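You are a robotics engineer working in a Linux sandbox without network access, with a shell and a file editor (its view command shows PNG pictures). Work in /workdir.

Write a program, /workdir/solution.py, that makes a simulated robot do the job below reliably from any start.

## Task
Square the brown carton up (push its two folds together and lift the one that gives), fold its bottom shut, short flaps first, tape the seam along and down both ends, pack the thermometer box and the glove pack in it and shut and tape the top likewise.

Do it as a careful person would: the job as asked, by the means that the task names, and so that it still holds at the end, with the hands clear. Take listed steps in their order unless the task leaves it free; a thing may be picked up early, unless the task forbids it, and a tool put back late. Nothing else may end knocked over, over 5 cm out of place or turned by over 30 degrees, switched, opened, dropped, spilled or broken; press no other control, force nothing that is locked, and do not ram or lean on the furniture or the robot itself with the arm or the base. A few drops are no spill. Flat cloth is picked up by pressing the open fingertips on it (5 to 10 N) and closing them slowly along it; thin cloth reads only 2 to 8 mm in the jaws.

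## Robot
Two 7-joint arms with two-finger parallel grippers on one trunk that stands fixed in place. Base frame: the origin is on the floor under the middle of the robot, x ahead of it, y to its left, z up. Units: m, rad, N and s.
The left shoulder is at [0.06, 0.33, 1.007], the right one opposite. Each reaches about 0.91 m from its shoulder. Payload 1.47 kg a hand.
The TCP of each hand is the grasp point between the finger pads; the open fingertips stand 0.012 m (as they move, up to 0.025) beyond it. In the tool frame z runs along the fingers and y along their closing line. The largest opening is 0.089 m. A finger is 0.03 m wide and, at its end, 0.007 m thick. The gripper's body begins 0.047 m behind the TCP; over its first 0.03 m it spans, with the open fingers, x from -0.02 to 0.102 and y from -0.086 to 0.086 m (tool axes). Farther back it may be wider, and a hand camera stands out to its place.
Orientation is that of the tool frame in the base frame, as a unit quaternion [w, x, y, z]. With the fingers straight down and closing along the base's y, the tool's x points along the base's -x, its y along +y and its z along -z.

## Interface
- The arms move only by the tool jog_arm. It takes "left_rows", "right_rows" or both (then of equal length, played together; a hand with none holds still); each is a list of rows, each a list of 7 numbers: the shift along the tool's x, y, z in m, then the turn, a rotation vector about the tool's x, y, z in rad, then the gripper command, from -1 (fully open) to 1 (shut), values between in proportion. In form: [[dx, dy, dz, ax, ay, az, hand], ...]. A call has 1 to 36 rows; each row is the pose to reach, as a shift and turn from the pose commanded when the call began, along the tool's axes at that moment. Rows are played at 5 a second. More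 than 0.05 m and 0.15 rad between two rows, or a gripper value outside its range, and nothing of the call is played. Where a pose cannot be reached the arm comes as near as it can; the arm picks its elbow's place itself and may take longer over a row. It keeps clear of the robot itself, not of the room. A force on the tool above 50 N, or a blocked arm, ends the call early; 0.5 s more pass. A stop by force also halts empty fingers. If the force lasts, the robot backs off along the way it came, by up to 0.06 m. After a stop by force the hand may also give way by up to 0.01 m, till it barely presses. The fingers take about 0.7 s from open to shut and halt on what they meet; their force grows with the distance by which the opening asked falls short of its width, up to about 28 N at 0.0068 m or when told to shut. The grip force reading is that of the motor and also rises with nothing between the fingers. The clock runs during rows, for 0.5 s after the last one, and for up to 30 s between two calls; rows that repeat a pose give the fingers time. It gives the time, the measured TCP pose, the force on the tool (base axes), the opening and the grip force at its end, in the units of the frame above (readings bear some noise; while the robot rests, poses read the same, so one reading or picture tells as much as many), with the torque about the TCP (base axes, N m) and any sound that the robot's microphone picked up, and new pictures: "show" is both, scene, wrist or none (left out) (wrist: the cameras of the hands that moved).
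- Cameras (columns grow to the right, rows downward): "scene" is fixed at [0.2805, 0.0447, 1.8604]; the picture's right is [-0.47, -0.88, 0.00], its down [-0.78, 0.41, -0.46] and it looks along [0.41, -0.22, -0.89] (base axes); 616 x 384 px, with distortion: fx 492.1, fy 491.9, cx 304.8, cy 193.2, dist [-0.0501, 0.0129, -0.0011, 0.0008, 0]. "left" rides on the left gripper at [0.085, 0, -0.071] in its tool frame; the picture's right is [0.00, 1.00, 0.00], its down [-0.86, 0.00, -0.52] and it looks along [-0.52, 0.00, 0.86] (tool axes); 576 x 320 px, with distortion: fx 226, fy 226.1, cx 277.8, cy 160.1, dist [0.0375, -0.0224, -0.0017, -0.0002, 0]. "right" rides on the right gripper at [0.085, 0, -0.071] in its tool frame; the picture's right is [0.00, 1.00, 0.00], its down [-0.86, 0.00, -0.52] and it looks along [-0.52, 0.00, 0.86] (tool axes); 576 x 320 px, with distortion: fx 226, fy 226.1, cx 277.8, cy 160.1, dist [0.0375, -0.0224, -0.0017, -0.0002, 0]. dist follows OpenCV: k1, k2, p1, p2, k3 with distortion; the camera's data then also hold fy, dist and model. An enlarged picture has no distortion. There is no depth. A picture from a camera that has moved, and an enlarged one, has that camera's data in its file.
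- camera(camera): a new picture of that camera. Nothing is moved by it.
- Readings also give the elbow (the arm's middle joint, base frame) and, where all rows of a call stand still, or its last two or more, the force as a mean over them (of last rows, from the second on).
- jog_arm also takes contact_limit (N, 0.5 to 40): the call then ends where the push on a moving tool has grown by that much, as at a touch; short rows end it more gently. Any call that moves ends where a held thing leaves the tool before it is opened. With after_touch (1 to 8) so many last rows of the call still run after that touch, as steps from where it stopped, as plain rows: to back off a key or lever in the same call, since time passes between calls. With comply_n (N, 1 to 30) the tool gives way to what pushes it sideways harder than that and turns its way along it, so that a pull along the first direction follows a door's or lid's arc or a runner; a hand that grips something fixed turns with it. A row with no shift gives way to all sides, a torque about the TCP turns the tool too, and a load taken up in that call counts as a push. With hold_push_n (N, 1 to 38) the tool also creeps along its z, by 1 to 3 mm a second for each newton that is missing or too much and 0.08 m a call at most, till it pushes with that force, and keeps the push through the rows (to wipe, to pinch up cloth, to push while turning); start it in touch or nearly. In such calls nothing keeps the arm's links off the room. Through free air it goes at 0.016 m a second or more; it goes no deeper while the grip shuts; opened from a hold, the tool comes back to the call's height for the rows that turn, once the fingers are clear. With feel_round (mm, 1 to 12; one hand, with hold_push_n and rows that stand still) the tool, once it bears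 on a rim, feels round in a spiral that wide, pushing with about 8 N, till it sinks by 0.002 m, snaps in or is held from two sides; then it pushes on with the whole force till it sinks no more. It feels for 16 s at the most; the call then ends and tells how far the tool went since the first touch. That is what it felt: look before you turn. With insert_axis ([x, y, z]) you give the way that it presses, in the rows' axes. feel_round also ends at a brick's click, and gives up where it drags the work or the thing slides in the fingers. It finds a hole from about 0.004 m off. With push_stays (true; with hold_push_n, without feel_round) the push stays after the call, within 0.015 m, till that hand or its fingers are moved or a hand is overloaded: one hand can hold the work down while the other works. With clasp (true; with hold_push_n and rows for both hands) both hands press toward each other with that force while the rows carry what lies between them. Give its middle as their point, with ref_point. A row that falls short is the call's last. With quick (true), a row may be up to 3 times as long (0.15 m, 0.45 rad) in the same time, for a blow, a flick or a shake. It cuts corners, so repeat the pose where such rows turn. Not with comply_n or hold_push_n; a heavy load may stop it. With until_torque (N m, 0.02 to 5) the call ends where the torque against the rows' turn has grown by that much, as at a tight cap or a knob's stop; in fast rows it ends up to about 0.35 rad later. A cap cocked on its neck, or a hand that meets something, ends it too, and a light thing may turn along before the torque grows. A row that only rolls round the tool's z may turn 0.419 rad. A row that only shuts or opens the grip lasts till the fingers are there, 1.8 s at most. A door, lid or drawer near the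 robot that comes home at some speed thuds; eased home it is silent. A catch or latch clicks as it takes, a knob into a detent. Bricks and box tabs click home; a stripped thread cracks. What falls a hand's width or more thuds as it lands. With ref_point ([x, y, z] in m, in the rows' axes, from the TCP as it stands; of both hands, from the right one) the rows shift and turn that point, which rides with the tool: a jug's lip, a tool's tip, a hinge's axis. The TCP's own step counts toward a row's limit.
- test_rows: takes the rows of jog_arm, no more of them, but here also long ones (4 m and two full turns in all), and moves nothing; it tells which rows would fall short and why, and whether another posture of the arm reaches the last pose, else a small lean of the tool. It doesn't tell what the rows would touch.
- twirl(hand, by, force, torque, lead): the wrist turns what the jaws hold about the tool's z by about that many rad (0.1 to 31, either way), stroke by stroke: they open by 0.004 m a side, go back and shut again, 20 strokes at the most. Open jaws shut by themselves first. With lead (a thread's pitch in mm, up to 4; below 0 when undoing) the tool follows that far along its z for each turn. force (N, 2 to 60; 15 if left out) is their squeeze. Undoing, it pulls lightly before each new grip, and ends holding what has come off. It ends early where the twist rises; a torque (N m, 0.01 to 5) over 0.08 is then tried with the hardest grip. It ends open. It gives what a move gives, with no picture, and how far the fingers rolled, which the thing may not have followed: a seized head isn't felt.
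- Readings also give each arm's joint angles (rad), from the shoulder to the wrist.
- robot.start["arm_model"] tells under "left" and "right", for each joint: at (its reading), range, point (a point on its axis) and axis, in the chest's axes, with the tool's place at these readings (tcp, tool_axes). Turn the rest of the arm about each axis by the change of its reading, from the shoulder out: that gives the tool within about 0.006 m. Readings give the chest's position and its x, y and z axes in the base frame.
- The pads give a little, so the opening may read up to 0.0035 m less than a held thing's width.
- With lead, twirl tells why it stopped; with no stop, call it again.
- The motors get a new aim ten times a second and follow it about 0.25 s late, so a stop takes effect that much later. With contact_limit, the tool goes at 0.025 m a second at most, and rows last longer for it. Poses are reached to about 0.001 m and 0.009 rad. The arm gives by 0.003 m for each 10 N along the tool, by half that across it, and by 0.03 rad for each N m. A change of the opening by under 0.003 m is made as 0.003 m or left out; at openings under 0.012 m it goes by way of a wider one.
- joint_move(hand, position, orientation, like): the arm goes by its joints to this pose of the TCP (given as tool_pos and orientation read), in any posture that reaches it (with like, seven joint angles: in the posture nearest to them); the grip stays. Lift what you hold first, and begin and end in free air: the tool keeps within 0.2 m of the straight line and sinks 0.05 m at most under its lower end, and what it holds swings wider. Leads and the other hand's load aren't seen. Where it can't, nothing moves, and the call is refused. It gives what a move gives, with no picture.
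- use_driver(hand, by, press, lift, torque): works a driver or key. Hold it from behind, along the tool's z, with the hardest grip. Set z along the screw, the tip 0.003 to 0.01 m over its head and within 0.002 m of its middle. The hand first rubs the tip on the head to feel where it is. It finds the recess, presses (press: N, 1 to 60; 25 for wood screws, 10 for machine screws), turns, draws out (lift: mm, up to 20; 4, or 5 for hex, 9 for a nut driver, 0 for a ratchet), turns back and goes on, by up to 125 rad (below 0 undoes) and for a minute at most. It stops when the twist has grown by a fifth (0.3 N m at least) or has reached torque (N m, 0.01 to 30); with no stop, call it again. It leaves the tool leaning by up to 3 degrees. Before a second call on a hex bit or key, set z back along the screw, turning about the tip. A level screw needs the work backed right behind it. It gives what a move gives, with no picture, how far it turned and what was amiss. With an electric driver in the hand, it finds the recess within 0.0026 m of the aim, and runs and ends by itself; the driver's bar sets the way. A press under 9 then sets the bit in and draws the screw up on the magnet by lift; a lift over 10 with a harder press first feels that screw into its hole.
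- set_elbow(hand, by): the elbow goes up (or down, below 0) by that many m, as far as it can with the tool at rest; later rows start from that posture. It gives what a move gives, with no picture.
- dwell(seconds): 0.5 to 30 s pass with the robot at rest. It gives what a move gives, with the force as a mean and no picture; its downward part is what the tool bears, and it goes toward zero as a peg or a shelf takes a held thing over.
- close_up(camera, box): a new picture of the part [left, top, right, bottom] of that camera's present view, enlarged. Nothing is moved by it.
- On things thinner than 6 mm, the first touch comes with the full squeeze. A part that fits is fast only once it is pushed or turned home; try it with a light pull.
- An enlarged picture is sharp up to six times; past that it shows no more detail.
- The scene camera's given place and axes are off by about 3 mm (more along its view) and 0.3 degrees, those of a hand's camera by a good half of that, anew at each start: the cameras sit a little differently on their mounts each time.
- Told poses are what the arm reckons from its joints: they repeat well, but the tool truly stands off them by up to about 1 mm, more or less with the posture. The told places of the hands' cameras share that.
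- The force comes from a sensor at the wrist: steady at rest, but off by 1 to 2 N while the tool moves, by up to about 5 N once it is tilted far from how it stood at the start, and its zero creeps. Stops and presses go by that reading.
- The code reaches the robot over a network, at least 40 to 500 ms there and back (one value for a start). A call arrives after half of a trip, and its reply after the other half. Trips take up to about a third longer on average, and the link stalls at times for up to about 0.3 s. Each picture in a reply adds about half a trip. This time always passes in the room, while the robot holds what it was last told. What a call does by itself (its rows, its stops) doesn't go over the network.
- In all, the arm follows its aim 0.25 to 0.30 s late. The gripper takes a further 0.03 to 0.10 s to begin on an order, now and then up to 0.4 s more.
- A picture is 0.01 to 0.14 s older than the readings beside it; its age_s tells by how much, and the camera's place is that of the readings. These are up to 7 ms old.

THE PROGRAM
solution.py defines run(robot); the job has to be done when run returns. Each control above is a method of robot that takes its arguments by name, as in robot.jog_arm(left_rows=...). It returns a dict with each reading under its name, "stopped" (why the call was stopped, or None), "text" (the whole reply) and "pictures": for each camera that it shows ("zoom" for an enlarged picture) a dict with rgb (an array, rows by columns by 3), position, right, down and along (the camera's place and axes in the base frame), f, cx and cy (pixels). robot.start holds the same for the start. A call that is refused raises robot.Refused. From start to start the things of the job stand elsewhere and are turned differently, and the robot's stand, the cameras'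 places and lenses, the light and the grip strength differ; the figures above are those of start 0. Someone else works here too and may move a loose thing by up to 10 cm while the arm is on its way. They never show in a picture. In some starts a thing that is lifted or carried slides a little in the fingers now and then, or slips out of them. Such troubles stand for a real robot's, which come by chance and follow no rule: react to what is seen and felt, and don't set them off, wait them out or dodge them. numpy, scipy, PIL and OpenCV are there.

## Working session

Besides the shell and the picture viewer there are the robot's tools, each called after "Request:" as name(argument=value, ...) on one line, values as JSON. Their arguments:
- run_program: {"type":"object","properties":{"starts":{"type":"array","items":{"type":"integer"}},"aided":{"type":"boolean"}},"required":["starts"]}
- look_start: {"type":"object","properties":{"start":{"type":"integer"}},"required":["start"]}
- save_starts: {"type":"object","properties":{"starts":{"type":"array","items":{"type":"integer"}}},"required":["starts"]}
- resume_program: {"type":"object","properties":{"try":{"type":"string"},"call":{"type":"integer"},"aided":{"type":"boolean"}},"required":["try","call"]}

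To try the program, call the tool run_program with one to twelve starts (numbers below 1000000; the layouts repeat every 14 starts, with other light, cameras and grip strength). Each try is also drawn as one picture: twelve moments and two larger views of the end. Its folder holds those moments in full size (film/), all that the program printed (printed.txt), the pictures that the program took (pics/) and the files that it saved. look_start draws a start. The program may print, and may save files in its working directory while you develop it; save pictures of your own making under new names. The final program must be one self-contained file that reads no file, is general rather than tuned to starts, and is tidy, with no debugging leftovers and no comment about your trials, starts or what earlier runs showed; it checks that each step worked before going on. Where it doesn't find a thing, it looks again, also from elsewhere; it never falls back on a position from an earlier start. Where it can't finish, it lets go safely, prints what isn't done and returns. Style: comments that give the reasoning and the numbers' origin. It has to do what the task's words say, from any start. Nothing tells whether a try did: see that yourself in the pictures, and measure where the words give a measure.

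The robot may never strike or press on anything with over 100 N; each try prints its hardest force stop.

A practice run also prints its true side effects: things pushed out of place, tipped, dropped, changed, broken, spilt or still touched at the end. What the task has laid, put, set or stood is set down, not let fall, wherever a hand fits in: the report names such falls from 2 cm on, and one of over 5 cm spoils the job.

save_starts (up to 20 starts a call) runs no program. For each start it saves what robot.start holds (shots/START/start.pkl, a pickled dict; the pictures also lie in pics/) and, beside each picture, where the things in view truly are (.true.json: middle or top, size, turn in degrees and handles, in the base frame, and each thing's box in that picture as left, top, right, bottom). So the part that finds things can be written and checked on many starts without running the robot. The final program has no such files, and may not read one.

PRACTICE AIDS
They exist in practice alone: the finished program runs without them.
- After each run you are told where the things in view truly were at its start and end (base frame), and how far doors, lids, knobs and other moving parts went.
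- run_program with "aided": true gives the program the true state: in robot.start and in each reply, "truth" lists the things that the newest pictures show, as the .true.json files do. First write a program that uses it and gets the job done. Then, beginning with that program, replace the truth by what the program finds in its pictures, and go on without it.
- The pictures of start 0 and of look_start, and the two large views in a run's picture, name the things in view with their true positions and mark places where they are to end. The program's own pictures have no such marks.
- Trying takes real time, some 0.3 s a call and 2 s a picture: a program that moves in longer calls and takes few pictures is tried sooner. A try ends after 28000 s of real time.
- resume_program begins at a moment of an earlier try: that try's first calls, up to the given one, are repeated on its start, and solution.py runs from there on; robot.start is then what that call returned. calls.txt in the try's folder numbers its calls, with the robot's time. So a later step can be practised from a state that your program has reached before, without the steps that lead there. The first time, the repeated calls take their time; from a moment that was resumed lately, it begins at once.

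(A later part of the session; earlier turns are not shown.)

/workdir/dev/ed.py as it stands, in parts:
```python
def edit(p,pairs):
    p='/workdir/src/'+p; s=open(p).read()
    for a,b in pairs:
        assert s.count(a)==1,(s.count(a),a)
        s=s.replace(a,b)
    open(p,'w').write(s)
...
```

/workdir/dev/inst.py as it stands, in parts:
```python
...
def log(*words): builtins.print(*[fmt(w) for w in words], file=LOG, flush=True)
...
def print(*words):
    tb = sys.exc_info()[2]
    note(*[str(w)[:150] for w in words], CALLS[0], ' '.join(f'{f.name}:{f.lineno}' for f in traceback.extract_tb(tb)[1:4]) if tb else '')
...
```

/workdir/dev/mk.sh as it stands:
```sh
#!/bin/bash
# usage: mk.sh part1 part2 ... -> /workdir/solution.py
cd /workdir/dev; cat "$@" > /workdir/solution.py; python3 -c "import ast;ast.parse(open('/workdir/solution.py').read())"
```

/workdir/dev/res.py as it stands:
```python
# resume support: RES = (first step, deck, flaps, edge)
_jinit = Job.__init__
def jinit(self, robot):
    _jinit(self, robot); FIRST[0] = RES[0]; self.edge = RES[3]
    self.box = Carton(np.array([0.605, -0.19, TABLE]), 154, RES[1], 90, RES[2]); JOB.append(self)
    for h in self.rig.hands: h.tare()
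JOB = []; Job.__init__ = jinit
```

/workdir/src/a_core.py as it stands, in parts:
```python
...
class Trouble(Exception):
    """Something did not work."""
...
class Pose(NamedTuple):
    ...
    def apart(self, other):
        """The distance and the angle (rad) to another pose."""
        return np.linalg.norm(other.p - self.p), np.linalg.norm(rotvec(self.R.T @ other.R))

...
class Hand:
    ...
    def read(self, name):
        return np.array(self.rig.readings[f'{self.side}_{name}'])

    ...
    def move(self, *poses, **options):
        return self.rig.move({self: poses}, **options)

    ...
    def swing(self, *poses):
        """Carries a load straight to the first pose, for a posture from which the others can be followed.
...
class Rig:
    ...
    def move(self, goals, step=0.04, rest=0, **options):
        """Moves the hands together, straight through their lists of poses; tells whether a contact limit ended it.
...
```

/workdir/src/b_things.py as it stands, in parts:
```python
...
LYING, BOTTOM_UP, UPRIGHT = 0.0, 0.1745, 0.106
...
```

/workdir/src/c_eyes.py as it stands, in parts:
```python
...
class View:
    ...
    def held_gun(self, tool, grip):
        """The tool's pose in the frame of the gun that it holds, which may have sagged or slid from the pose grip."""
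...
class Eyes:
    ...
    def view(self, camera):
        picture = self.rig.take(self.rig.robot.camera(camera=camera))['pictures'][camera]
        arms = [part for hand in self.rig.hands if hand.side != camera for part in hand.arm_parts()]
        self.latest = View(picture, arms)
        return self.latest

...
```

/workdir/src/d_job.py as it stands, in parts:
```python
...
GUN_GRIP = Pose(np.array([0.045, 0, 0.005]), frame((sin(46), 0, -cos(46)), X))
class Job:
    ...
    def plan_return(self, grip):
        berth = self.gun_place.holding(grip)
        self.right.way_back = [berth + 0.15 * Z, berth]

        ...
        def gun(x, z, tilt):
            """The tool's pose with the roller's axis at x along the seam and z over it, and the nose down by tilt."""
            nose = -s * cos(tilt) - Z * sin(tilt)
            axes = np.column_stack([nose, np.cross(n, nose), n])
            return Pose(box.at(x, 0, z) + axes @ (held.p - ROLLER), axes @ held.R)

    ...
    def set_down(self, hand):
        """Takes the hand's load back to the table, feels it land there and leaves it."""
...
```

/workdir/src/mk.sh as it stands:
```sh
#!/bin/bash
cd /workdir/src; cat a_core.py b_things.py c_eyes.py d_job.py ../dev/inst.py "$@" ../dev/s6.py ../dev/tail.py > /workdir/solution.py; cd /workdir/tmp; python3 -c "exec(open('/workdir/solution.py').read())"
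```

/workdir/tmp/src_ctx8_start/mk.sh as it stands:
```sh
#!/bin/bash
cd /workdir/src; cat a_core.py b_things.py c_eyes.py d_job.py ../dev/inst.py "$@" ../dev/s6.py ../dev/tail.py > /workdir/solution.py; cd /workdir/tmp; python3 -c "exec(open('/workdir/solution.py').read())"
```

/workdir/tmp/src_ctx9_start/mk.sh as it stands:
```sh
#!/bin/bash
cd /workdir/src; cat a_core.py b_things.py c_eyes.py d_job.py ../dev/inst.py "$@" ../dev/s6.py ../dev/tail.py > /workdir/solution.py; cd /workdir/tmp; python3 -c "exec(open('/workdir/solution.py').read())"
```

```bash
cd /workdir/src && sed -n 346,700p d_job.py
```

```text
        berth = grip.about(edge, np.cross(hub, Z), 55) + GUN_AREA - edge
        self.shift_gun(grip, 0.056, 0.06, berth.back(0.08) + 0.04 * Z, berth)

    def turn_gun_over(self, grip):
        """Lifts the upturned gun by its butt, where the pads hold it like a hinge, till it hangs clear of the table.

        Half a turn then brings the hub to the front, and the butt goes down on a circle round the nose.
        """
        lies = resting_gun(GUN_AREA - 0.11 * X, 0, 0)
        berth = lies.holding(GUN_GRIP - 0.075 * X)
        arc = [Pose(berth.about(lies.carry(ROLLER), Y, angle).p, berth.R) for angle in range(75, -1, -15)]
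        self.shift_gun(grip, 0.022, 0.32, arc[0] + 0.05 * Z, *arc)

    def shift_gun(self, grip, width, lift, *way):
        right, opening = self.right, min(width + 0.04, 0.08)
        right.opening, right.way_back = opening, way
        right.go(grip + 0.11 * Z, grip, grip + lift * Z)
        self.rig.approach({right: [grip]})
        if not right.grip('tape gun', width, 0.008):
            right.jaws(opening)
            raise Trouble('the tape gun is not to be gripped')
        right.move(grip + lift * Z, step=0.02, rest=2)
        self.set_down(right)

    def plan_return(self, grip):
        berth = self.gun_place.holding(grip)
        self.right.way_back = [berth + 0.15 * Z, berth]

    def tape(self, box):
        """Rolls one strip up the far end, along the seam and down the near end, and cuts it there.

        The roller sticks the tape down from about 3 N on. Each of the three faces is found by pressing on it.
        """
        left, right, s, n = self.left, self.right, box.s, box.n
        held = GUN_GRIP
        end = (LENGTH + CARD) / 2 + ROLLER_RADIUS
        leg = 0.049  # half the wall's height, so that the two strips meet on each end

        def gun(x, z, tilt):
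            """The tool's pose with the roller's axis at x along the seam and z over it, and the nose down by tilt."""
            nose = -s * cos(tilt) - Z * sin(tilt)
            axes = np.column_stack([nose, np.cross(n, nose), n])
            return Pose(box.at(x, 0, z) + axes @ (held.p - ROLLER), axes @ held.R)

        start = gun(-end - 0.02, -leg, 88)
        right.swing(start + 0.15 * n + 0.03 * Z, start, gun(-end, 0.012, 88), gun(0, 0.012, 88),
                    gun(end, 0.012, 42), gun(end, -leg, 42))
        left.press(-Z, 14)
        # The gun sags and may slide in the jaws, so it is looked at before it comes near, and again before it touches.
        for gap, step in ((0.02, 0.025), (0.008, 0.005)):
            held = self.eyes.view('right').held_gun(right.pose, held)
            if held is None:
                raise Trouble('the tape gun has slid far in the fingers')
            self.plan_return(held)
            right.move(gun(-end - gap, -leg, 88), step=step, rest=2)

        # Up the far end, with the gun hanging straight down, round the edge, and on to the middle of the seam.
        right.tare()
        right.press(s, 5.5, 750)  # the long gun makes the arm soft across it
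        first = (right.aim.p - gun(0, 0, 88).p) @ s
        right.move(gun(first, -0.004, 88), step=0.004, rest=2)
        right.move(gun(first - 0.006, 0.004, 88), gun(first - 0.004, 0.016, 88), gun(first + 0.012, 0.016, 88),
                   step=0.005, rest=2)
        right.press(-Z, 8)
        top = (right.aim.p - gun(0, 0, 88).p) @ Z
        right.move(gun(0.0, top, 88), step=0.008)

        # The tape holds the flaps now. The left hand makes way and holds the carton beside the seam, over a wall.
        out = unit(0.8 * s - n)
        side = put((EDGE, 0, tip(SHUT)), leaning(out, 35, out), box.at(0.04, -0.06, 0))
        left.move(left.aim + 0.025 * Z, step=0.008)
        left.opening = SHUT
        left.move(left.aim + 0.05 * Z + 0.03 * s)
        left.go(side + 0.07 * Z + 0.03 * out, side)
        left.move(side + 0.015 * Z, rest=2)
        left.tare()
        left.move(side - 0.004 * Z, step=0.004, rest=2)
        left.press(-Z, 18, 2200)

        # The gun tilts forward on the way, so that on the near end the roller touches and the blade does not.
        last = first + 2 * (end - 0.007)  # first lies 0.007 inside the far end, for the press
        right.move(gun(0.03, top, 80), gun(0.06, top, 60), gun(0.09, top, 42), gun(last - 0.008, top, 42),
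                   step=0.006, rest=2)
        right.move(gun(last + 0.004, top + 0.003, 42), gun(last + 0.016, top, 42), gun(last + 0.016, -0.008, 42),
                   step=0.005, rest=2)
        right.tare()
        right.press(-s, 5.5, 750)
        last = (right.aim.p - gun(0, 0, 42).p) @ s
        right.move(gun(last, -leg, 42), step=0.005, rest=1)
        right.move(gun(last + 0.003, -leg, 56), step=0.004, rest=1)  # this brings the blade on to the tape
        right.move(gun(end + 0.025, -leg, 56), step=0.008)
        right.move(gun(end + 0.03, 0.05, 70), gun(0.05, 0.06, 88) + 0.1 * n)
        left.move(side + 0.03 * Z, side + 0.07 * Z + 0.06 * out, step=0.015)

    def stow_gun(self):
        """The gun goes back after each strip, so there is work here only if it has slipped on its way."""
        if self.gun_place is not None:
            self.fetch_gun()
            self.set_down(self.right)
            self.gun_place = None
        return True

    # Turning over -------------------------------------------------------------------------------------------

    def turn_over(self):
        """The carton has one outline either way up; bottom up, tape lies across where else its mouth is."""
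        shut = self.find_carton()._replace(deck=BOTTOM_UP, flaps=FOLDED)
        if self.eyes.latest.taped(shut):
            self.box = shut
            self.flip(shut)
            return False
        if self.box.deck != UPRIGHT:
            self.box = shut._replace(deck=UPRIGHT, flaps=UNFOLDED)
        return self.set_square(self.box)

    def flip(self, box):
        """Clasps the carton by its long walls and turns it end over end.

        The two right fingertips drive it by the roll of the wrist; one edge of the left fingers is the other bearing.
        """
        left, right, s, n = self.left, self.right, box.s, box.n
        height = 0.092  # of the axis: 0.02 inside the walls, and near the middle of the carton's 0.175
        axis = box.centre + height * Z
        spindle = put((0, 0, tip(0.02)), frame(-n, s), axis + (WIDTH + CARD) / 2 * n)
        pivot = put((-EDGE, 0, tip(SHUT)), frame(0.72 * n - 0.38 * s - 0.58 * Z, -n), axis - (WIDTH + CARD) / 2 * n)
        rise = 0.085 * Z  # its corners are 0.143 from the axis
        rolled = [(spindle + rise).about(axis + rise, n, angle) for angle in np.linspace(0, 180, 7)]
        right.opening, left.opening = 0.02, SHUT
        right.go(spindle + 0.05 * n + 0.08 * Z, spindle, *rolled, rolled[-1] - rise)
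        left.go(pivot - 0.04 * n + 0.08 * Z, pivot, pivot + rise)
        self.rig.approach({left: [pivot - 0.02 * n], right: [spindle + 0.02 * n]})
        self.rig.tare()
        squeeze = 0.0
        for _ in range(6):
            clasp = (right.force - left.force) @ n / 2
            if clasp > 9:  # many times its weight
                break
            squeeze += min(0.004, (11 - clasp) / 2500)
            self.rig.move({left: [pivot + squeeze * n], right: [spindle - squeeze * n]}, step=0.005, rest=2)
        else:
            raise Trouble('the carton is not between the hands')
        self.rig.move({left: [left.aim + rise], right: [right.aim + rise]}, step=0.015, rest=1)
        right.move(*(pose - squeeze * n for pose in rolled[1:]), rest=1)
        self.box = box._replace(deck=UPRIGHT, flaps=UNFOLDED)
        drop = rise + (2 * height - BOTTOM_UP) * Z
        self.rig.move({left: [left.aim - drop + 0.01 * Z], right: [right.aim - drop + 0.01 * Z]}, step=0.015, rest=1)
        self.rig.move({left: [left.aim - 0.011 * Z], right: [right.aim - 0.011 * Z]}, step=0.003, rest=1)
        self.rig.move({left: [left.aim - 0.03 * n], right: [right.aim + 0.03 * n]}, step=0.006)
        self.rig.move({left: [left.aim - 0.02 * n + 0.1 * Z], right: [right.aim + 0.03 * n + 0.1 * Z]})

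    # Packing ------------------------------------------------------------------------------------------------

    def put_in(self, pack, stack):
        """Lays the pack along the middle of the carton, on what is in it already, which is stack high."""
        box, left = self.find_carton(), self.left
        if self.eyes.latest.packed(box, pack):
            return True
        if max(box.flaps[0], box.flaps[2]) > -12:
            self.spread_flaps(box)
        self.right.park()
        # It is held by its top 0.01 only, and the hand leans, so that fingers and camera get deep into the carton.
        fingertip, hold = (0, 0, tip(pack.width)), (pack.height - 0.01) * Z

        def grip_for(lies):
            return put(fingertip, leaning(-lies.R[:, 0], 26, lies.R[:, 0]), lies.p + hold)

        self.take(left, pack.name, PACK_AREA, lambda view: view.pack(pack), grip_for,
                  lambda lies, grip: self.ready_pack(pack, lies, grip), 0.078, pack.width)
        left.way_back = [left.aim + 0.06 * Z, left.aim]
        left.move(left.aim + 0.06 * Z, step=0.02, rest=1)
        self.off_middle(pack)
        box = self.find_carton()  # it may have been brushed or moved meanwhile
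        self.right.park()
        on_floor = put(fingertip, leaning(box.s, 26, -box.s), box.centre - 0.005 * box.s + 2 * CARD * Z + hold)
        above = on_floor + (UPRIGHT + FLAP + 0.013) * Z
        raised = Pose(np.array([min(left.aim.p[0], 0.68), left.aim.p[1], above.p[2]]), left.aim.R)  # within reach
        left.move(raised, above, step=0.025, rest=2)
        left.way_back = [above, raised, *left.way_back]
        # Either end of the pack has 0.02 of room and the hand has less, so they share what it lies off the middle.
        shift = self.off_middle(pack) / 2 * box.s
        above, on_floor = above + shift, on_floor + shift
        # The knuckles come to rest on the walls when the pack is 0.011 off the floor.
        self.rig.approach({left: [above, on_floor + (max(stack, 0.011) + 0.012) * Z]}, 10)
        left.touch(on_floor + 0.011 * Z, 5)
        left.jaws(pack.width + 0.006)
        left.move(left.aim + 0.028 * Z, step=0.008)
        left.jaws(0.02)  # narrow knuckles pass between the flaps
        left.move(above, step=0.02)
        return False

    def ready_pack(self, pack, lies, grip):
        """A pack may lie out of reach, or so near the carton or the other pack that the hand has no room beside it.

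        It is then pulled to the nearest place that has room. If it is hemmed in, the other one is pulled aside.
        """
        own, other = lies.carry(corners(*pack.spans)), PACKS[pack == PACKS[0]]
        beside = self.eyes.latest.pack(other)
        others = [] if beside is None else [beside.carry(corners(*other.spans))]

        def room(shift):
            return self.left.gets_to(grip + shift + 0.11 * Z, grip + shift, others=others)

        if room(0):
            return True
        for far, way in itertools.product(np.arange(0.02, 0.16, 0.02), map(heading, range(0, 360, 30))):
            swept, (x, y, _) = np.vstack([own + 0.015 * way, own + far * way]), lies.p + far * way
            if (self.edge + 0.07 < x < 0.83 and y < 0.17 and  # farther off are things that are none of this job's
                    all(gap(swept, thing) > 0.002 for thing in (self.box.parts().reshape(-1, 3), *others)) and
                    room(far * way) and room((far - 0.01) * way)):
                self.pull_pack(pack, lies, far * way)
                return False
        if beside is None or beside.p[1] > 0.13:
            raise NoWay(f'there is no room for gripping the {pack.name}')
        self.pull_pack(other, beside, 0.04 * Y)
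        return False

    def pull_pack(self, pack, lies, shift):
        """Pressed a little behind its middle, a pack cannot tip. Its near end is easier to reach."""
        top, self.left.opening = lies.p + pack.height * Z - 0.008 * unit(shift), 0.02
        self.pull(self.left, [top, top - 0.055 * lies.R[:, 0]], shift)

    def off_middle(self, pack):
        """How far ahead of its proper place the pack lies in the left hand. Much of that would let it tip out."""
        tool = self.left.pose
        off = self.eyes.view('left').held_pack(pack, tool.carry((0, 0, tip(pack.width))) + 0.01 * Z,
                                               unit(tool.R[:, 0] * (X + Y)))
        if off is None or abs(off) > 0.025:
            raise Trouble(f'the {pack.name} is not held by its middle')
        return off

    def spread_flaps(self, box):
        """Bends the long flaps out by 50 degrees. They spring back by half, which leaves room for the knuckles."""
        left, right, s, n = self.left, self.right, box.s, box.n
        leans = {left: (-1, leaning(0.9 * s - n, 27, -n)), right: (1, leaning(n, 17, n))}

        def both(*way):  # the fingertips' way: how far outside the walls, and how high over them
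            return {hand: [put((EDGE, 0, tip(SHUT)), R, box.at(0, side * (WIDTH / 2 + x), z)) for x, z in way]
                    for hand, (side, R) in leans.items()}

        arc = ((-0.022, 0.048), (0.0, 0.047), (0.017, 0.043), (0.032, 0.035), (0.043, 0.026))
        for hand in (right, left):
            hand.opening = SHUT
            hand.go(*both((0.018, 0.11), *arc)[hand])
        self.rig.move(both((-0.022, 0.1), (-0.022, 0.08)), step=0.02)
        self.rig.approach(both(arc[0]))
        self.rig.move(both(*arc[1:]), step=0.008, rest=1)
        self.rig.move(both((0.01, 0.06), (0.02, 0.12)), step=0.015, rest=1)
        self.box = box._replace(flaps=(-24, 0, -24, 0))

    # Taking things up and letting go ------------------------------------------------------------------------

    def take(self, hand, name, place, find, grip_for, ready, opening, width):
        """Finds a thing near a place, looks at it again from close above and grips it. Gives the pose it lay in.

        ready tells whether the thing can be gripped as it lies, and shifts it if not.
        """
        lies, confirmed = self.eyes.seek(name, hand, place, find), False
        for _ in range(10):
            grip, seen = grip_for(lies), None
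            hand.opening = opening
            if ready(lies, grip):
                if confirmed:
                    hand.move(grip + 0.045 * Z, step=0.02, rest=1)
                    if not hand.touch(grip, 8) and hand.grip(name, width, 0.005):
                        return lies
                    hand.jaws(opening)
                    hand.move(grip + 0.11 * Z, step=0.02)
                hand.go(grip + 0.11 * Z, grip)
                seen = find(self.eyes.view(hand.side))
            # If it is not where it was expected, it has been moved, and is looked at again from right above it.
            confirmed = seen is not None and np.all(np.less(lies.apart(seen), (0.025, 0.2)))
            lies = seen or self.eyes.seek(name, hand, (place + lies.p) / 2, find)
        raise Trouble(f'the {name} is not to be gripped')

    def pull(self, hand, points, shift, angle=0):
        """Presses the fingertips on a thing at one of the points and takes it along: they hold better than the table.

        The hand leans toward its shoulder, or as far round from there as the carton demands.
        """
        for point, aside, lean in itertools.product(points, (0, 25, -25, 50, -50, 75, -75), (40, 25, 50, 65)):
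            side = turn(Z, aside) @ (hand.chain.points[0] - point) * (X + Y)
            top = put((-EDGE, 0, tip(hand.opening)), leaning(side, lean, -side), point)
            goal = top.about(point, Z, angle) + shift
            away = top.back(0.13) if lean > 45 else top + 0.1 * Z
            if hand.gets_to(away, top, goal):
                break
        else:
            raise NoWay('a thing lies out of reach')
        hand.go(away, top, goal)
        self.rig.approach({hand: [top + 0.008 * Z]})
        hand.tare()
        hand.press(-Z, 7, 2200)
        hand.move(goal + (hand.aim.p - top.p), step=0.006, rest=1)
        hand.move(hand.aim + 0.03 * Z, step=0.02)

    def set_down(self, hand):
        """Takes the hand's load back to the table, feels it land there and leaves it."""
        *way, berth = hand.way_back
        hand.swing(*way, berth)
        hand.move(*way[1:], berth + 0.025 * Z, step=0.02, rest=1)
        hand.touch(berth - 0.01 * Z, 3.5)
        hand.jaws(min(hand.width + 0.025, 0.078))
        hand.move(way[-1], step=0.03)

    def release(self, hand):
        """Takes the hand off the work so that nothing falls or is dragged along."""
        push = np.maximum(hand.force, [-np.inf, -np.inf, 0])  # a load's weight is no push
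        if hand.holds == 'flap':
            hand.touch(hand.aim - 0.25 * Z)
            self.unpinch(hand)
        elif np.linalg.norm(push) > 5:  # more than the sensor is ever off
            hand.move(hand.aim + 0.025 * unit(push), step=0.005)
        if hand.holds:
            self.set_down(hand)

    def let_go(self):
        """Frees and parks both hands, as far as they will go; one with a load comes last."""
        for hand in sorted(self.rig.hands, key=lambda hand: hand.holds not in (None, 'flap')):
            try:
                self.release(hand)
                hand.park()
            except (Trouble, self.rig.robot.Refused) as trouble:
                print(f'While letting go with the {hand.side} hand: {trouble}')


def run(robot):
    job = Job(robot)
    steps = job.steps()
    for k, (name, step, rounds) in enumerate(steps):
        for _ in range(rounds):
            try:
                if step():
                    break
            except (Trouble, robot.Refused) as trouble:
                print(f'While trying to {name}: {trouble}')
                job.let_go()
        else:
            print('Not done:', '; '.join(name for name, _, _ in steps[k:]))
            break
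    job.let_go()
```

```bash
cd /workdir; ls -d */ ; ls runs 2>/dev/null | tail -20; cat dev/lg.sh dev/gl.sh; cat dev/inst.py dev/chunk.py dev/s6.py dev/tail.py
```

```text
dev/
pics/
runs/
shots/
src/
start0/
tmp/
070_start144
070_start145
070_start201
071_start137
072_start137
073_start144
074_start144
075_start144
076_start137
076_start144
076_start146
076_start147
076_start148
076_start149
076_start150
076_start151
076_start152
076_start153
076_start154
076_start155
#!/bin/bash
# lg.sh run from to [grep]  : compact log
d=$(ls -d /workdir/runs/$1* 2>/dev/null | head -1); [ "$1" = last ] && d=$(ls -dt /workdir/runs/* | head -1)
awk -v a=${2:-0} -v b=${3:-9999} '($1+0>=a && $1+0<=b && $1!="NOTE")' $d/log.txt | grep -E "${4:-.}" | sed -E 's/ +/ /g; s/\[ /[/g; s/([^0-9])0\.([0-9])/\1.\2/g; s/ t(0|90|180)\b//; s/fold_//; s/_flaps//; s/_carton//; s/(rip,? ?)/r/g; s/stopped in row//' | python3 -c "
import sys,re
last=None
for l in sys.stdin:
    l=l.rstrip(); m=re.match(r'(\d+ \S+ \S+ \S+ )(.* y-?\d+(?: t\d+)?)(.*)',l)
    if m and ' SEE ' not in l:
        toks=re.findall(r'[CF]\[.*?\]|\S+',m.group(2)); new=[t for t in toks if last is None or t not in last]; last=toks
        l=m.group(1)+' '.join(new)+m.group(3)
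    print(l[:190])
"
#!/bin/bash
# gun-only log of the newest (or named) run
d=$(ls -dt /workdir/runs/${1}* | head -1)
sed -E 's/ (b|f|l|r)[BT]-?[0-9]+//g; s/ sk[0-9]+//; s/(Th|Gl)\([^)]*\) //g; s/ +/ /g; s/\[ /[/g; s/([^0-9])0\.([0-9])/\1.\2/g; s/ t(0|90|180)\b//; s/^([0-9]+ [a-z_]+):[0-9]+ \S+/\1/' $d/log.txt | grep -v TAPE | tr '\n' '~' | sed 's/~ tcp/ tcp/g' | tr '~' '\n' | cut -c1-170


# ---- development instrumentation (not part of the final program)
import traceback, sys, pickle, builtins
LOG = open('log.txt', 'w'); CALLS = [0]; SOUNDS = []
def fmt(w): return np.array2string(np.round(np.asarray(w, float), 3), separator=' ', suppress_small=True, max_line_width=200) if isinstance(w, (float, np.ndarray, tuple, list)) and np.asarray(w).dtype.kind in 'fi' else str(w)
def log(*words): builtins.print(*[fmt(w) for w in words], file=LOG, flush=True)
def note(*words): log('NOTE', *words); builtins.print(*[fmt(w) for w in words])
def print(*words):
    tb = sys.exc_info()[2]
    note(*[str(w)[:150] for w in words], CALLS[0], ' '.join(f'{f.name}:{f.lineno}' for f in traceback.extract_tb(tb)[1:4]) if tb else '')
def T_(rig): return {t['name'].replace('brown carton ', ''): t for t in rig.readings.get('truth') or []}
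def state(rig):
    T = T_(rig); out = ''
    for n, t in sorted(T.items()):
        if 'now' in t and abs(t['now']) > 1.5 and 'wall' not in n:
            out += ''.join(w[0] if w not in ('bottom', 'top') else w[0].upper() for w in n.split()[:2]) + '%.0f ' % t['now']
    sk = [T[n]['now'] for n in ('left wall', 'right wall') if n in T] + [180 - T[n]['now'] for n in ('back wall',) if n in T]
    if sk: out += 'sk%.0f ' % sk[0]
    for n, k in (('thermometer box', 'Th'), ('glove pack', 'Gl'), ('red tape gun', 'Gun')):
        if n in T: out += k + '(%.3f,%.3f,%.3f,%.0f,%.0f) ' % (*T[n]['centre'], T[n]['yaw'], T[n].get('tilt', 0))
    if 'brown carton' in T:
        t = T['brown carton']; c = np.array(t['centre'])
        if 'back wall' in T: c = (c + T['back wall']['centre']) / 2
        out += f"{'C' if 'back wall' in T else 'F'}{fmt(c)} y{t['yaw']:.0f} t{t['tilt']}"
    return out
def where():
    f = sys._getframe(2); out = []
    while f:
        if isinstance(f.f_locals.get('self'), Job): out.append(f'{f.f_code.co_name}:{f.f_lineno}')
        f = f.f_back
    return out[0] if out else '-'
_take = Rig.take
def take(self, reply):
    r = _take(self, reply); CALLS[0] += 1; SOUNDS.extend((reply.get('heard') or '').replace(',', ' ').split())
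    if not reply.get('pictures'):
        A = np.eye(3) if self.carton is None else np.array([self.carton.s, self.carton.n, Z])
        log(CALLS[0], where(), *[np.round(A @ h.force).astype(int).tolist().__repr__().replace(' ', '') + f'{h.width*1000:.0f}' for h in self.hands], state(self), reply.get('heard') or '', ('STOP ' + reply['stopped'][:50]) if reply['stopped'] else '')
    return r
Rig.take = take
_view = Eyes.view; LAST = {}; LOOKS = []
def view(self, camera):
    v = _view(self, camera); LAST['rig'] = self.rig; LAST['n'] = LAST.get('n', 0) + 1; LAST['cam'] = camera
    return v
Eyes.view = view
def wrap(name):
    orig = getattr(View, name)
    def f(self, *a, **k):
        r = orig(self, *a, **k); rig = LAST['rig']; T = T_(rig); out = [r]
        if isinstance(r, Carton): out = [r.centre[:2], 'y%.1f sk%.0f d%.2f' % (r.yaw, r.skew, r.deck), np.round(r.flaps).astype(int).tolist().__repr__(), '|', re.sub(r'\w+\(.*?\) ', '', state(rig))]
        elif name == 'held_gun' and r is not None: out = [r.p - GUN_GRIP.p, 'rot%.1f' % np.degrees(rotvec(r.R @ GUN_GRIP.R.T))[1]]
        elif isinstance(r, Pose):
            t = T.get(a[0].name if name == 'pack' else 'red tape gun'); out = [r.p, 'y%.1f' % np.degrees(np.arctan2(r.R[1, 0], r.R[0, 0])), '|', t and t.get('handles', t['centre']), t and t['yaw']]
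        log(CALLS[0], 'SEE', LAST['n'], LAST['cam'], name, *out)
        LOOKS.append((LAST['n'], LAST['cam'], name, [tuple(x) if isinstance(x, tuple) else x for x in a], k, list(T.values()), {h.side: h.arm_parts() for h in rig.hands}))
        pickle.dump(LOOKS, open('looks.pkl', 'wb'))
        return r
    setattr(View, name, f)
for _n in ('carton', 'pack', 'gun', 'held_gun', 'table_edge', 'held_pack'): wrap(_n)
_tape = View.tape
def tape(self, *a):
    r = _tape(self, *a); log(CALLS[0], 'TAPE', '%.3f %.3f %.2f' % (*a[1:], r)); return r
View.tape = tape
_steps = Job.steps; DONE = []; FIRST = [0]
def steps(self):
    def wrapped(name, step):
        def f():
            r = step()
            if r:
                log('NOTE DONE', name, CALLS[0], SOUNDS, state(self.rig))
                DONE.append(f'{CALLS[0]}' + ''.join(s[0] for s in SOUNDS if s != 'rip')); SOUNDS.clear()
            return r
        return f
    return [(name, wrapped(name, step), n) for name, step, n in _steps(self)][FIRST[0]:]
Job.steps = steps
_chain = Chain.__init__
Chain.__init__ = lambda self, start, side: _chain(self, start if 'arm_model' in start else START6, side)
_play = Rig.play
def play(self, rows, options):
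    if self.right.holds and list(rows) == [self.right] and 'contact_limit' not in options:
        r = rows[self.right]
        for i in range(0, len(r), 4): _play(self, {self.right: r[i:i+4]}, options); log('   tcp', self.right.pose.p, self.right.pose.R[:,2], 'y%.2f' % self.right.pose.R[2,1])
        return False
    return _play(self, rows, options)
Rig.play = play
START6={'arm_model': {'left': {'at': [0.50423, -0.08465, 0.02391, 1.9806, 0.00017, 1.24233, -2.6166], 'range': [[-3.05433, 3.05433], [-2.02458, 2.05949], [-3.05433, 3.05433], [-0.05236, 3.15905], [-3.05433, 3.05433], [-1.65806, 3.10669], [-3.05433, 3.05433]], 'point': [[0.06, 0.33, 0.0], [0.06, 0.33, 0.0], [0.0383, 0.342, 0.292], [0.0835, 0.3156, 0.2964], [0.3853, 0.1397, 0.2604], [0.3853, 0.1397, 0.2604], [0.4513, 0.1014, 0.1637]], 'axis': [[0.0, 0.0, -1.0], [0.4831, 0.8756, 0.0], [0.0741, -0.0409, -0.9964], [0.5038, 0.8638, 0.002], [-0.8189, 0.4769, 0.3194], [0.5037, 0.8639, 0.0018], [-0.0038, 0.0001, 1.0]], 'slides': [False, False, False, False, False, False, False], 'tcp': [0.4518, 0.1014, 0.0139], 'tool_axes': [[-1.0, 0.003, -0.0038], [0.003, 1.0, -0.0001], [0.0038, -0.0001, -1.0]]}, 'right': {'at': [1.309, -0.7086, -0.76149, 2.21238, -0.46862, 1.49348, -2.42025], 'range': [[-3.05433, 3.05433], [-2.02458, 2.05949], [-3.05433, 3.05433], [-0.05236, 3.15905], [-3.05433, 3.05433], [-1.65806, 3.10669], [-3.05433, 3.05433]], 'point': [[0.06, -0.33, 0.0], [0.06, -0.33, 0.0], [0.0106, -0.5142, 0.2225], [0.0531, -0.4957, 0.2472], [0.3366, -0.2929, 0.2898], [0.3366, -0.2929, 0.2898], [0.3938, -0.2428, 0.1928]], 'axis': [[0.0, 0.0, 1.0], [-0.9659, 0.2588, 0.0], [-0.1684, -0.6286, 0.7592], [-0.5636, 0.6934, 0.4491], [0.7487, 0.6584, -0.0769], [-0.6604, 0.7509, -0.0015], [0.0011, -0.0009, -1.0]], 'slides': [False, False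, False, False, False, False, False], 'tcp': [0.3939, -0.2429, 0.043], 'tool_axes': [[-1.0, 0.0, -0.0011], [0.0, 1.0, -0.0009], [0.0011, -0.0009, -1.0]]}}, 'chest position': [-0.0, -0.0001, 1.0071], 'chest axes': [[1.0, -0.0004, 0.0], [0.0004, 1.0, 0.0], [0.0, 0.0, 1.0]]}
_run = run
def run(robot):
    try:
        _run(robot)
    except Exception as e:
        note('EXC', repr(e), [(f.name, f.lineno) for f in traceback.extract_tb(e.__traceback__)][-5:])
    note('STEPS', ' '.join(DONE))
```

```bash
cd /workdir; cat runs/076_start151/printed.txt | cut -c1-260 | head -30; grep -n "held_gun\|NOTE" runs/076_start151/log.txt | cut -c1-200 | head -30
```

```text
While trying to shut and tape its top: right hand out of reach, approached as far as the arm can: row 9 (row 9: the arm would meet the robot's body; s 393 f:1591 shut:1066 tape:1298
While letting go with the right hand: right hand out of reach, approached as far as the arm can: row 1 (row 1: the arm would meet the robot's body; sh 397 release:1497 set_down:1482 swing:361
While trying to put the tape gun back: the tape gun is not to be seen 415 f:1591 stow_gun:1307 fetch_gun:1166
While trying to put the tape gun back: the tape gun is not to be seen 430 f:1591 stow_gun:1307 fetch_gun:1166
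While trying to put the tape gun back: the tape gun is not to be seen 438 f:1591 stow_gun:1307 fetch_gun:1166
While trying to put the tape gun back: the tape gun is not to be seen 446 f:1591 stow_gun:1307 fetch_gun:1166
While trying to put the tape gun back: the tape gun is not to be seen 454 f:1591 stow_gun:1307 fetch_gun:1166
Not done: put the tape gun back 454 
STEPS 109 210s 235 272 308 407ssst
110:NOTE DONE square the carton up 109 [] sk84 Th(0.630,0.018,0.740,-16,0) Gl(0.759,0.149,0.739,-15,0) C[ 0.6   -0.188  0.841] y155 t90
157:156 SEE 13 right held_gun [-0.001  0.     0.   ] rot-3.2
159:158 SEE 14 right held_gun [-0.001  0.     0.   ] rot-3.0
233:NOTE DONE shut and tape its bottom 210 ['rip', 'rip', 'rip', 'rip', 'rip', 'rip', 'rip', 'rip', 'rip', 'rip', 'rip', 'rip', 'rip', 'snap'] bB90 fB90 lB90 rB90 sk87 Th(0.630,0.018,0.740,-16,0) Gl(0
273:NOTE DONE turn it over 235 [] bB90 fB90 lB90 rB90 sk87 Th(0.630,0.018,0.740,-16,0) Gl(0.759,0.149,0.739,-15,0) C[ 0.598 -0.184  0.772] y-24 t90
311:NOTE DONE pack the thermometer box 272 [] bB90 bT-23 fB90 fT-22 lB90 rB90 sk87 Th(0.600,-0.185,0.747,-24,0) Gl(0.759,0.149,0.739,-15,0) C[ 0.596 -0.184  0.772] y-24 t90
348:NOTE DONE pack the glove pack 308 [] bB90 bT-23 fB90 fT-22 lB90 rB90 sk87 Th(0.600,-0.186,0.747,-24,0) Gl(0.599,-0.187,0.786,-24,0) C[ 0.596 -0.184  0.772] y-24 t90
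395:355 SEE 39 right held_gun [0.006 0.    0.003] rot-20.7
397:357 SEE 40 right held_gun [0.001 0.002 0.007] rot-20.2
434:NOTE While trying to shut and tape its top: right hand out of reach, approached as far as the arm can: row 9 (row 9: the arm would meet the robot's body; s 393 f:1591 shut:1066 tape:1298
439:NOTE While letting go with the right hand: right hand out of reach, approached as far as the arm can: row 1 (row 1: the arm would meet the robot's body; sh 397 release:1497 set_down:1482 swing:361
471:NOTE DONE shut and tape its top 407 ['rip', 'snap', 'rip', 'rip', 'rip', 'rip', 'rip', 'rip', 'rip', 'rip', 'rip', 'rip', 'snap', 'rip', 'rip', 'snap', 'thud'] bT90 lT90 sk87 Th(0.616,-0.184,0.747
480:NOTE While trying to put the tape gun back: the tape gun is not to be seen 415 f:1591 stow_gun:1307 fetch_gun:1166
496:NOTE While trying to put the tape gun back: the tape gun is not to be seen 430 f:1591 stow_gun:1307 fetch_gun:1166
505:NOTE While trying to put the tape gun back: the tape gun is not to be seen 438 f:1591 stow_gun:1307 fetch_gun:1166
514:NOTE While trying to put the tape gun back: the tape gun is not to be seen 446 f:1591 stow_gun:1307 fetch_gun:1166
523:NOTE While trying to put the tape gun back: the tape gun is not to be seen 454 f:1591 stow_gun:1307 fetch_gun:1166
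524:NOTE Not done: put the tape gun back 454 
525:NOTE STEPS 109 210s 235 272 308 407ssst
```

```bash
cd /workdir; dev/lg.sh 076_start151 340 410
```

```text
340 right_flap:1160 [2,-2,11]42 [0,0,0]0 bB90 bT89 fB90 fT90 lB90 lT90 rB90 rT90 sk87 Th(.597,-.183,.747,-24,0) Gl(.597,-.184,.786,-24,0) Gun(.728,-.607,.749,-6,0) C[.594 -.181 .772] y-24
341 right_flap:1160 [3,-3,13]42 [0,0,0]0 
342 right_flap:1163 [4,-3,13]42 [0,0,0]0 
343 take:1452 [3,-2,13]42 [0,0,0]88 
344 take:1452 [3,-2,13]42 [0,0,0]88 
345 SEE 37 right gun [.632 -.616 .749] y-5.9 | [[.633 -.615 .749]] -6.
346 take:1463 [3,-2,13]42 [0,0,0]60 
347 take:1463 [3,-2,13]42 [0,0,0]60 
348 SEE 38 right gun [.635 -.616 .749] y-5.8 | [[.633 -.615 .749]] -6.
349 take:1458 [3,-2,12]42 [0,0,0]60 
350 take:1459 [3,-2,12]42 [0,0,0]60 
351 take:1459 [3,-2,13]42 [0,0,0]22 Gun(.729,-.608,.749,-6,0)
352 fetch_gun:1170 [3,-2,13]42 [0,0,-4]22 Gun(.726,-.608,.865,-6,15)
353 tape:1255 [2,-2,12]42 [0,0,-4]22 Gun(.718,-.361,.954,59,105)
354 tape:1257 [4,-3,14]42 [0,0,-4]22 Gl(.597,-.185,.786,-24,0)
355 SEE 39 right held_gun [.006 0. .003] rot-20.7
356 tape:1264 [4,-2,14]42 [0,0,-4]22 Gun(.771,-.244,.908,-98,85)
357 SEE 40 right held_gun [.001 .002 .007] rot-20.2
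358 tape:1264 [4,-2,14]42 [0,0,-4]22 Gun(.760,-.243,.912,-98,85)
359 tape:1268 [4,-2,14]42 [0,0,0]22 Gun(.754,-.240,.912,-97,85)
360 tape:1268 [4,-3,14]42 [-2,0,0]22 Th(.597,-.184,.747,-24,0) Gun(.749,-.237,.912,-80,85)
361 tape:1268 [4,-3,14]42 [-3,0,0]22 Gun(.747,-.237,.913,-73,85)
362 tape:1268 [4,-3,14]42 [-5,0,0]22 Gun(.745,-.236,.914,-69,85) r
363 tape:1268 [4,-2,14]42 [-5,0,0]22 Gun(.744,-.236,.914,-67,85)
364 tape:1268 [4,-3,14]42 [-5,0,0]22 Gun(.744,-.236,.914,-65,85)
365 tape:1270 [4,-2,14]42 [-5,0,0]23 Gun(.743,-.236,.959,-66,85) snap, rr
366 tape:1271 [4,-3,14]41 [-2,0,5]22 bT90 Gun(.730,-.229,.981,-76,85) r
367 tape:1273 [3,-3,13]41 [-2,0,8]22 Gun(.730,-.230,.980,-76,85)
368 tape:1275 [3,-2,13]41 [-1,0,9]22 Gl(.597,-.185,.786,-23,0) Gun(.644,-.190,.980,-83,86) rr
369 tape:1280 [0,0,0]40 [0,0,3]22 Gun(.643,-.189,.980,-89,86) STOP  4 (left hand): the held thing left
370 tape:1280 [0,0,0]40 [0,0,8]22 Gun(.645,-.191,.980,-95,86)
371 tape:1282 [0,0,0]0 [0,0,8]22 Gun(.644,-.191,.980,-94,86)
372 tape:1283 [0,0,0]0 [0,0,8]22 Gun(.645,-.191,.980,-95,86)
373 tape:1283 [0,0,0]0 [0,0,8]22 
374 tape:1283 [0,0,0]0 [0,0,8]22 
375 tape:1283 [0,0,0]0 [0,0,8]22 
376 tape:1284 [0,0,0]0 [0,0,8]22 
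377 tape:1286 [0,0,3]0 [0,0,8]22 Gun(.644,-.191,.980,-95,86)
378 tape:1287 [5,-1,11]0 [0,0,8]22 Gun(.644,-.191,.980,-94,86)
379 tape:1287 [6,-1,14]0 [0,0,8]22 Th(.598,-.184,.747,-24,0) Gl(.597,-.185,.786,-24,0)
380 tape:1287 [7,-2,17]0 [0,0,8]22 Gun(.644,-.191,.980,-93,86)
381 tape:1291 [7,-2,17]0 [0,0,6]22 Gun(.488,-.121,.975,-31,87) C[.594 -.182 .772] rrrr
382 tape:1291 [7,-1,17]0 [0,0,1]22 Gun(.439,-.098,.967,-31,87) r
383 tape:1293 [7,-1,17]0 [0,0,0]22 Gun(.417,-.087,.943,-31,87)
384 tape:1296 [7,-1,17]0 [0,0,0]22 Gun(.424,-.091,.943,-31,87)
385 tape:1296 [3,0,16]0 [4,0,0]22 Th(.599,-.185,.747,-24,0) Gl(.599,-.186,.786,-24,0) Gun(.429,-.093,.941,-31,87) C[.596 -.182 .772] snap, r
386 tape:1296 [3,0,16]0 [4,0,0]23 Gun(.431,-.093,.940,-31,86) C[.596 -.183 .772]
387 tape:1296 [2,0,16]0 [4,0,0]23 Th(.599,-.185,.747,-23,0) Gl(.599,-.186,.786,-23,0) Gun(.433,-.094,.940,-31,86) r
388 tape:1296 [2,0,15]0 [4,1,0]23 Th(.600,-.185,.747,-23,0) Gun(.434,-.094,.939,-31,86)
389 tape:1296 [2,0,15]0 [4,0,0]24 Gun(.435,-.095,.939,-31,86)
390 tape:1296 [2,0,15]0 [5,1,1]24 Gun(.436,-.095,.938,-31,86)
391 tape:1296 [2,0,15]0 [5,1,0]24 Gun(.437,-.095,.938,-31,86)
392 tape:1296 [1,0,15]0 [5,0,1]25 Gun(.438,-.096,.937,-31,85)
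393 tape:1298 [-5,-1,13]0 [4,1,1]22 Th(.612,-.183,.747,-19,0) Gl(.612,-.184,.786,-19,0) Gun(.439,-.100,.905,-36,84) C[.608 -.181 .772] y-20 snap
394 release:1495 [0,0,0]0 [1,0,0]22 Th(.615,-.184,.747,-20,0) Gl(.614,-.185,.786,-20,0) Gun(.440,-.100,.905,-36,84) C[.611 -.182 .772]
395 let_go:1504 [0,0,0]0 [1,0,0]22 Th(.616,-.184,.747,-20,0) Gl(.615,-.185,.786,-20,0) Gun(.440,-.100,.906,-36,84) C[.612 -.182 .772]
396 let_go:1504 [0,0,0]0 [0,0,0]22 Gl(.616,-.185,.786,-20,0) C[.613 -.182 .772]
397 set_down:1482 [0,0,0]0 [0,0,0]22 
398 find:911 [0,0,0]0 [0,0,4]89  thud
399 find:911 [0,0,0]0 [0,0,4]89 
400 SEE 41 right carton [.614 -.183] y159.8 sk93 d.11 [44, 88, 43, 88] | bB90 bT90 fB90 fT90 lB90 lT90 rT90 sk87 C[.613 -.182 .772] y-20
400 TAPE -.090 .000 1.96
400 TAPE -.060 .000 1.88
400 TAPE -.030 .000 1.84
400 TAPE .000 .000 1.85
400 TAPE .030 .000 1.77
400 TAPE .060 .000 1.63
400 TAPE .090 .000 1.25
401 sealed:1077 [0,0,0]0 [0,0,4]89 
403 sealed:1079 [0,0,0]0 [0,0,4]89 
403 SEE 42 right carton [.613 -.182] y159.6 sk93 d.11 [47, 88, 43, 88] | bT90 lT90 sk87 C[.613 -.182 .772] y-20
403 TAPE -.010 .000 2.01
403 TAPE -.030 .000 2.06
403 TAPE -.050 .000 2.16
403 TAPE -.070 .000 1.94
403 TAPE -.090 .000 2.07
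403 TAPE -.108 -.012 1.84
403 TAPE -.108 -.030 1.57
404 sealed:1077 [0,0,0]89 [0,0,4]89 
405 sealed:1077 [0,0,0]89 [0,0,4]89 bB90 fB90 fT90 lB90 rT90
407 sealed:1079 [0,0,0]89 [0,0,4]89 
407 SEE 43 left carton [.614 -.184] y159.8 sk93 d.11 [36, 88, 37, 88] | bT90 lT90 sk87 C[.613 -.182 .772] y-20
407 TAPE .010 .000 2.03
407 TAPE .030 .000 2.01
407 TAPE .050 .000 1.96
407 TAPE .070 .000 2.01
407 TAPE .090 .000 1.91
407 TAPE .108 -.012 2.08
407 TAPE .108 -.030 2.32
408 take:1452 [0,0,0]89 [0,0,4]89 rT90
409 SEE 44 right gun None
410 take:1452 [0,0,0]89 [0,0,4]89 bB90 fT90 lT90
```

```bash
cd /workdir; grep -H "held_gun" runs/0[5-7]*/log.txt | python3 -c "
import sys,re
rows=[]
for l in sys.stdin:
    m=re.search(r'runs/(\S+)/log.txt:(\d+).*held_gun \[(.*)\] rot(\S+)',l)
    if m:
        p=[float(x) for x in m.group(3).split()]; r=float(m.group(4))
        rows.append((m.group(1),m.group(2),p,r))
    else: print(l[:100].strip())
print(len(rows))
for r in rows:
    if abs(r[3]+2.4)>3.5 or max(map(abs,r[2]))>0.004: print(r)
"
```

```text
runs/058_start124/log.txt:169 SEE 15 right held_gun None
216
('057_start111', '137', [-0.005, 0.0, 0.002], -2.9)
('058_start131', '210', [-0.007, -0.0, 0.002], -7.2)
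('058_start131', '212', [-0.006, 0.0, 0.005], -5.4)
('059_start130', '389', [-0.0, 0.001, 0.005], -1.6)
('076_start151', '355', [0.006, 0.0, 0.003], -20.7)
('076_start151', '357', [0.001, 0.002, 0.007], -20.2)
```

```bash
cd /workdir/src; cat ../dev/ed.py; cp -r /workdir/src /workdir/tmp/src_ctx10_start; python3 - <<'EOF'
exec(open('/workdir/dev/ed.py').read())
edit('d_job.py',[
("""        # The gun sags and may slide in the jaws, so it is looked at before it comes near, and again before it touches.
        for gap, step in ((0.02, 0.025), (0.008, 0.005)):
            held = self.eyes.view('right').held_gun(right.pose, held)
            if held is None:
                raise Trouble('the tape gun has slid far in the fingers')
            self.plan_return(held)
            right.move(gun(-end - gap, -leg, 88), step=step, rest=2)
""",
"""        # The gun sags and may slide in the jaws, so it is looked at before it comes near, and again before it touches.
        # Making up for more than 10 degrees would bring the wrist against the trunk at the near end.
        for room, step in ((0.02, 0.025), (0.008, 0.005)):
            held = self.eyes.view('right').held_gun(right.pose, held)
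            self.plan_return(held or GUN_GRIP)
            if held is None or np.any(np.greater(held.apart(GUN_GRIP), (0.012, 0.17))):
                raise Trouble('the tape gun has slid far in the fingers')
            right.move(gun(-end - room, -leg, 88), step=step, rest=2)
        right.way_back.insert(0, gun(0.05, 0.06, 88) + 0.1 * n)
"""),
("""        right.move(gun(end + 0.03, 0.05, 70), gun(0.05, 0.06, 88) + 0.1 * n)
""","""        right.move(gun(end + 0.03, 0.05, 70), right.way_back[0])
"""),
("""        hand.swing(*way, berth)
        hand.move(*way[1:], berth + 0.025 * Z, step=0.02, rest=1)
""","""        for k in range(len(way)):
            hand.swing(*way[k:], berth)
        hand.move(berth + 0.025 * Z, step=0.02, rest=1)
"""),
("""        if hand.holds:
            self.set_down(hand)
""","""        if hand.holds:
            hand.move(hand.aim + max(0, hand.way_back[0].p[2] - hand.aim.p[2]) * Z, step=0.02)
            self.set_down(hand)
"""),
("""            try:
                if step():
                    break
""","""            try:
                if any(hand.holds for hand in job.rig.hands):  # a step begins by opening the hands
                    raise Trouble('a hand has not let go')
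                if step():
                    break
"""),
])
EOF
cat > ../tmp/x.py <<'EOF'
RES=(5, UPRIGHT, (45,88,45,88), 0.51)
EOF
grep -n "table_edge" ../runs/076_start151/log.txt ../runs/076_start155/log.txt; sed -n 1,3p ../runs/076_start151/calls.txt; ../dev/lg.sh 076_start155 232 262
```

```text
def edit(p,pairs):
    p='/workdir/src/'+p; s=open(p).read()
    for a,b in pairs:
        assert s.count(a)==1,(s.count(a),a)
        s=s.replace(a,b)
    open(p,'w').write(s)
def cut(f,a,b,new):
    f='/workdir/src/'+f; s=open(f).read(); i=s.index(a); j=s.index(b,i); open(f,'w').write(s[:i]+new+s[j:])
../runs/076_start151/log.txt:3:3 SEE 1 right table_edge 0.488
../runs/076_start155/log.txt:3:3 SEE 1 right table_edge 0.488
1 7.1 s joint_move
2 9.2 s joint_move
3 9.3 s camera
232 find:911 [0,0,0]0 [-2,-2,0]89 bB90 fB90 lB90 rB90 sk88 Th(.790,-.027,.740,3,0) Gl(.735,.070,.739,-7,0) C[.605 -.184 .772] y-21
233 SEE 20 right carton [.607 -.185] y158.6 sk92 d.11 [1, 3, 2, 5] | bB90 fB90 lB90 rB90 sk88 C[.605 -.184 .772] y-21
234 spread:1438 [0,0,0]0 [-2,-1,0]0 
235 spread:1438 [0,0,0]0 [-1,-1,0]0 Gun(.789,-.554,.749,31,0)
236 spread:1438 [0,0,0]0 [-2,-1,0]0 
237 spread:1439 [0,0,0]0 [-2,-1,1]0 
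238 spread:1440 [0,0,0]0 [-2,-1,0]0 
239 spread:1441 [1,5,5]0 [-1,-7,3]0 bT-52 fT-48 y-22
240 spread:1442 [0,0,0]0 [-2,-1,0]0 bT-24 fT-22 Gun(.789,-.554,.749,31,0) C[.605 -.183 .772]
241 put_in:1369 [0,0,0]0 [-3,-2,0]0 
242 take:1452 [0,0,0]89 [-2,-2,0]0 
243 take:1452 [0,0,0]89 [-2,-2,0]0 
244 SEE 21 left pack [.772 -.03 .72 ] y2.9 | [.79 -.027 .74 ] 3.
245 take:1463 [0,0,0]78 [-2,-2,0]0 
246 take:1463 [0,0,0]78 [-2,-2,0]0 bB90 rB90
247 SEE 22 left pack [.79 -.025 .72 ] y2.9 | [.79 -.027 .74 ] 3.
248 take:1458 [0,0,0]78 [-2,-2,0]0 Th(.832,-.068,.740,2,0)
249 take:1459 [1,0,2]78 [-2,-1,0]0 Th(.849,-.084,.740,2,0) STOP  16 (left hand): the force on the to
250 take:1461 [0,-1,2]78 [-2,-1,0]0 
251 take:1462 [0,0,0]78 [-1,-1,0]0 bT-24 F[.629 -.115 .772]
252 take:1463 [0,0,0]78 [-1,-1,0]0 
253 SEE 23 left pack [.85 -.081 .72 ] y1.8 | [.849 -.084 .74 ] 2.
254 let_go:1504 [0,0,0]20 [-2,-1,0]0 
255 let_go:1504 [0,0,0]20 [-2,-1,0]0 C[.605 -.183 .772]
256 find:911 [0,0,0]20 [-2,-1,0]89 
257 find:911 [0,0,0]20 [-1,-2,0]89 bB90 fB90 fT-22 lB90 rB90
258 SEE 24 right carton [.607 -.182] y158.7 sk92 d.11 [-18, 0, -24, 4] | bB90 bT-24 fB90 fT-22 lB90 rB90 sk88 C[.605 -.183 .772] y-22
259 put_in:1369 [0,0,0]20 [-2,-2,0]89 
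260 take:1452 [0,0,0]89 [-2,-1,0]89 
261 take:1452 [0,0,0]89 [-2,-2,0]89 fB90 fT-22 lB90
262 SEE 25 left pack None
```

```bash
cd /workdir/src; echo 'RES=(3, UPRIGHT, (-24,0,-24,0), 0.488)' > ../tmp/x.py; ./mk.sh ../dev/res.py ../tmp/x.py
```

```text
(no output)
```

Request:
resume_program(try="076_start155", call=251, aided=true)

```text
start 155: the program ran to its end; ended at 1193 s after 196 calls; force stops 0; side effects: none; picture: runs/077_start155/film.png
truly, at the start (base frame, m): thermometer box middle [0.79, -0.027, 0.74], turned 3.0 degrees; brown carton inside top [0.623, -0.227, 0.793], turned -78.0 degrees; glove pack middle [0.735, 0.07, 0.739], turned -7.0 degrees; brown carton left bottom flap middle [0.579, -0.2, 0.728], turned to 0.0 degrees (shut 90.0, open 0.0); brown carton front bottom flap middle [0.582, -0.235, 0.722], turned to 0.0 degrees (shut 90.0, open 0.0); pleated filter middle [0.65, 0.335, 0.731], turned 180.0 degrees; brown carton back bottom flap middle [0.61, -0.372, 0.731], turned to 0.0 degrees (shut 90.0, open 0.0); brown carton left wall middle [0.66, -0.183, 0.728], turned to 2.0 degrees (shut 90.0, open 0.0); filter cover middle [0.745, 0.335, 0.732], turned 180.0 degrees
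truly, at the end (base frame, m): brown carton middle [0.63, -0.115, 0.772], turned -21.0 degrees; brown carton back top flap middle [0.597, -0.218, 0.823], turned to 90.1 degrees (shut 90.0, open 0.0); brown carton left top flap middle [0.542, -0.157, 0.819], turned to 89.9 degrees (shut 90.0, open 0.0); brown carton back wall middle [0.585, -0.251, 0.772], turned to 92.3 degrees (shut 90.0, open 0.0); brown carton left wall middle [0.508, -0.146, 0.772], turned to 87.7 degrees (shut 90.0, open 0.0)
truly, parts that move: brown carton left bottom flap turns from 90 (shut) to 0 (open) degrees: 0 at the start, 0 to 94.8 on the way, 89.7 at the end; brown carton front bottom flap turns from 90 (shut) to 0 (open) degrees: 0 at the start, -3.7 to 90.3 on the way, 90 at the end; brown carton back bottom flap turns from 90 (shut) to 0 (open) degrees: 0 at the start, -5.1 to 90.3 on the way, 90 at the end; brown carton left wall turns from 90 (shut) to 0 (open) degrees: 2 at the start, 2 to 105.2 on the way, 87.7 at the end; brown carton back wall turns from 90 (shut) to 0 (open) degrees: 178 at the start, 74.8 to 178 on the way, 92.3 at the end; brown carton left top flap turns from 90 (shut) to 0 (open) degrees: 0 at the start, -0.2 to 93.1 on the way, 89.9 at the end; brown carton front top flap turns from 90 (shut) to 0 (open) degrees: 0 at the start, -48.3 to 90.3 on the way, 90.2 at the end; brown carton back top flap turns from 90 (shut) to 0 (open) degrees: 0 at the start, -51.9 to 90.3 on the way, 90.1 at the end
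STEPS 66 94 194ss 194
```

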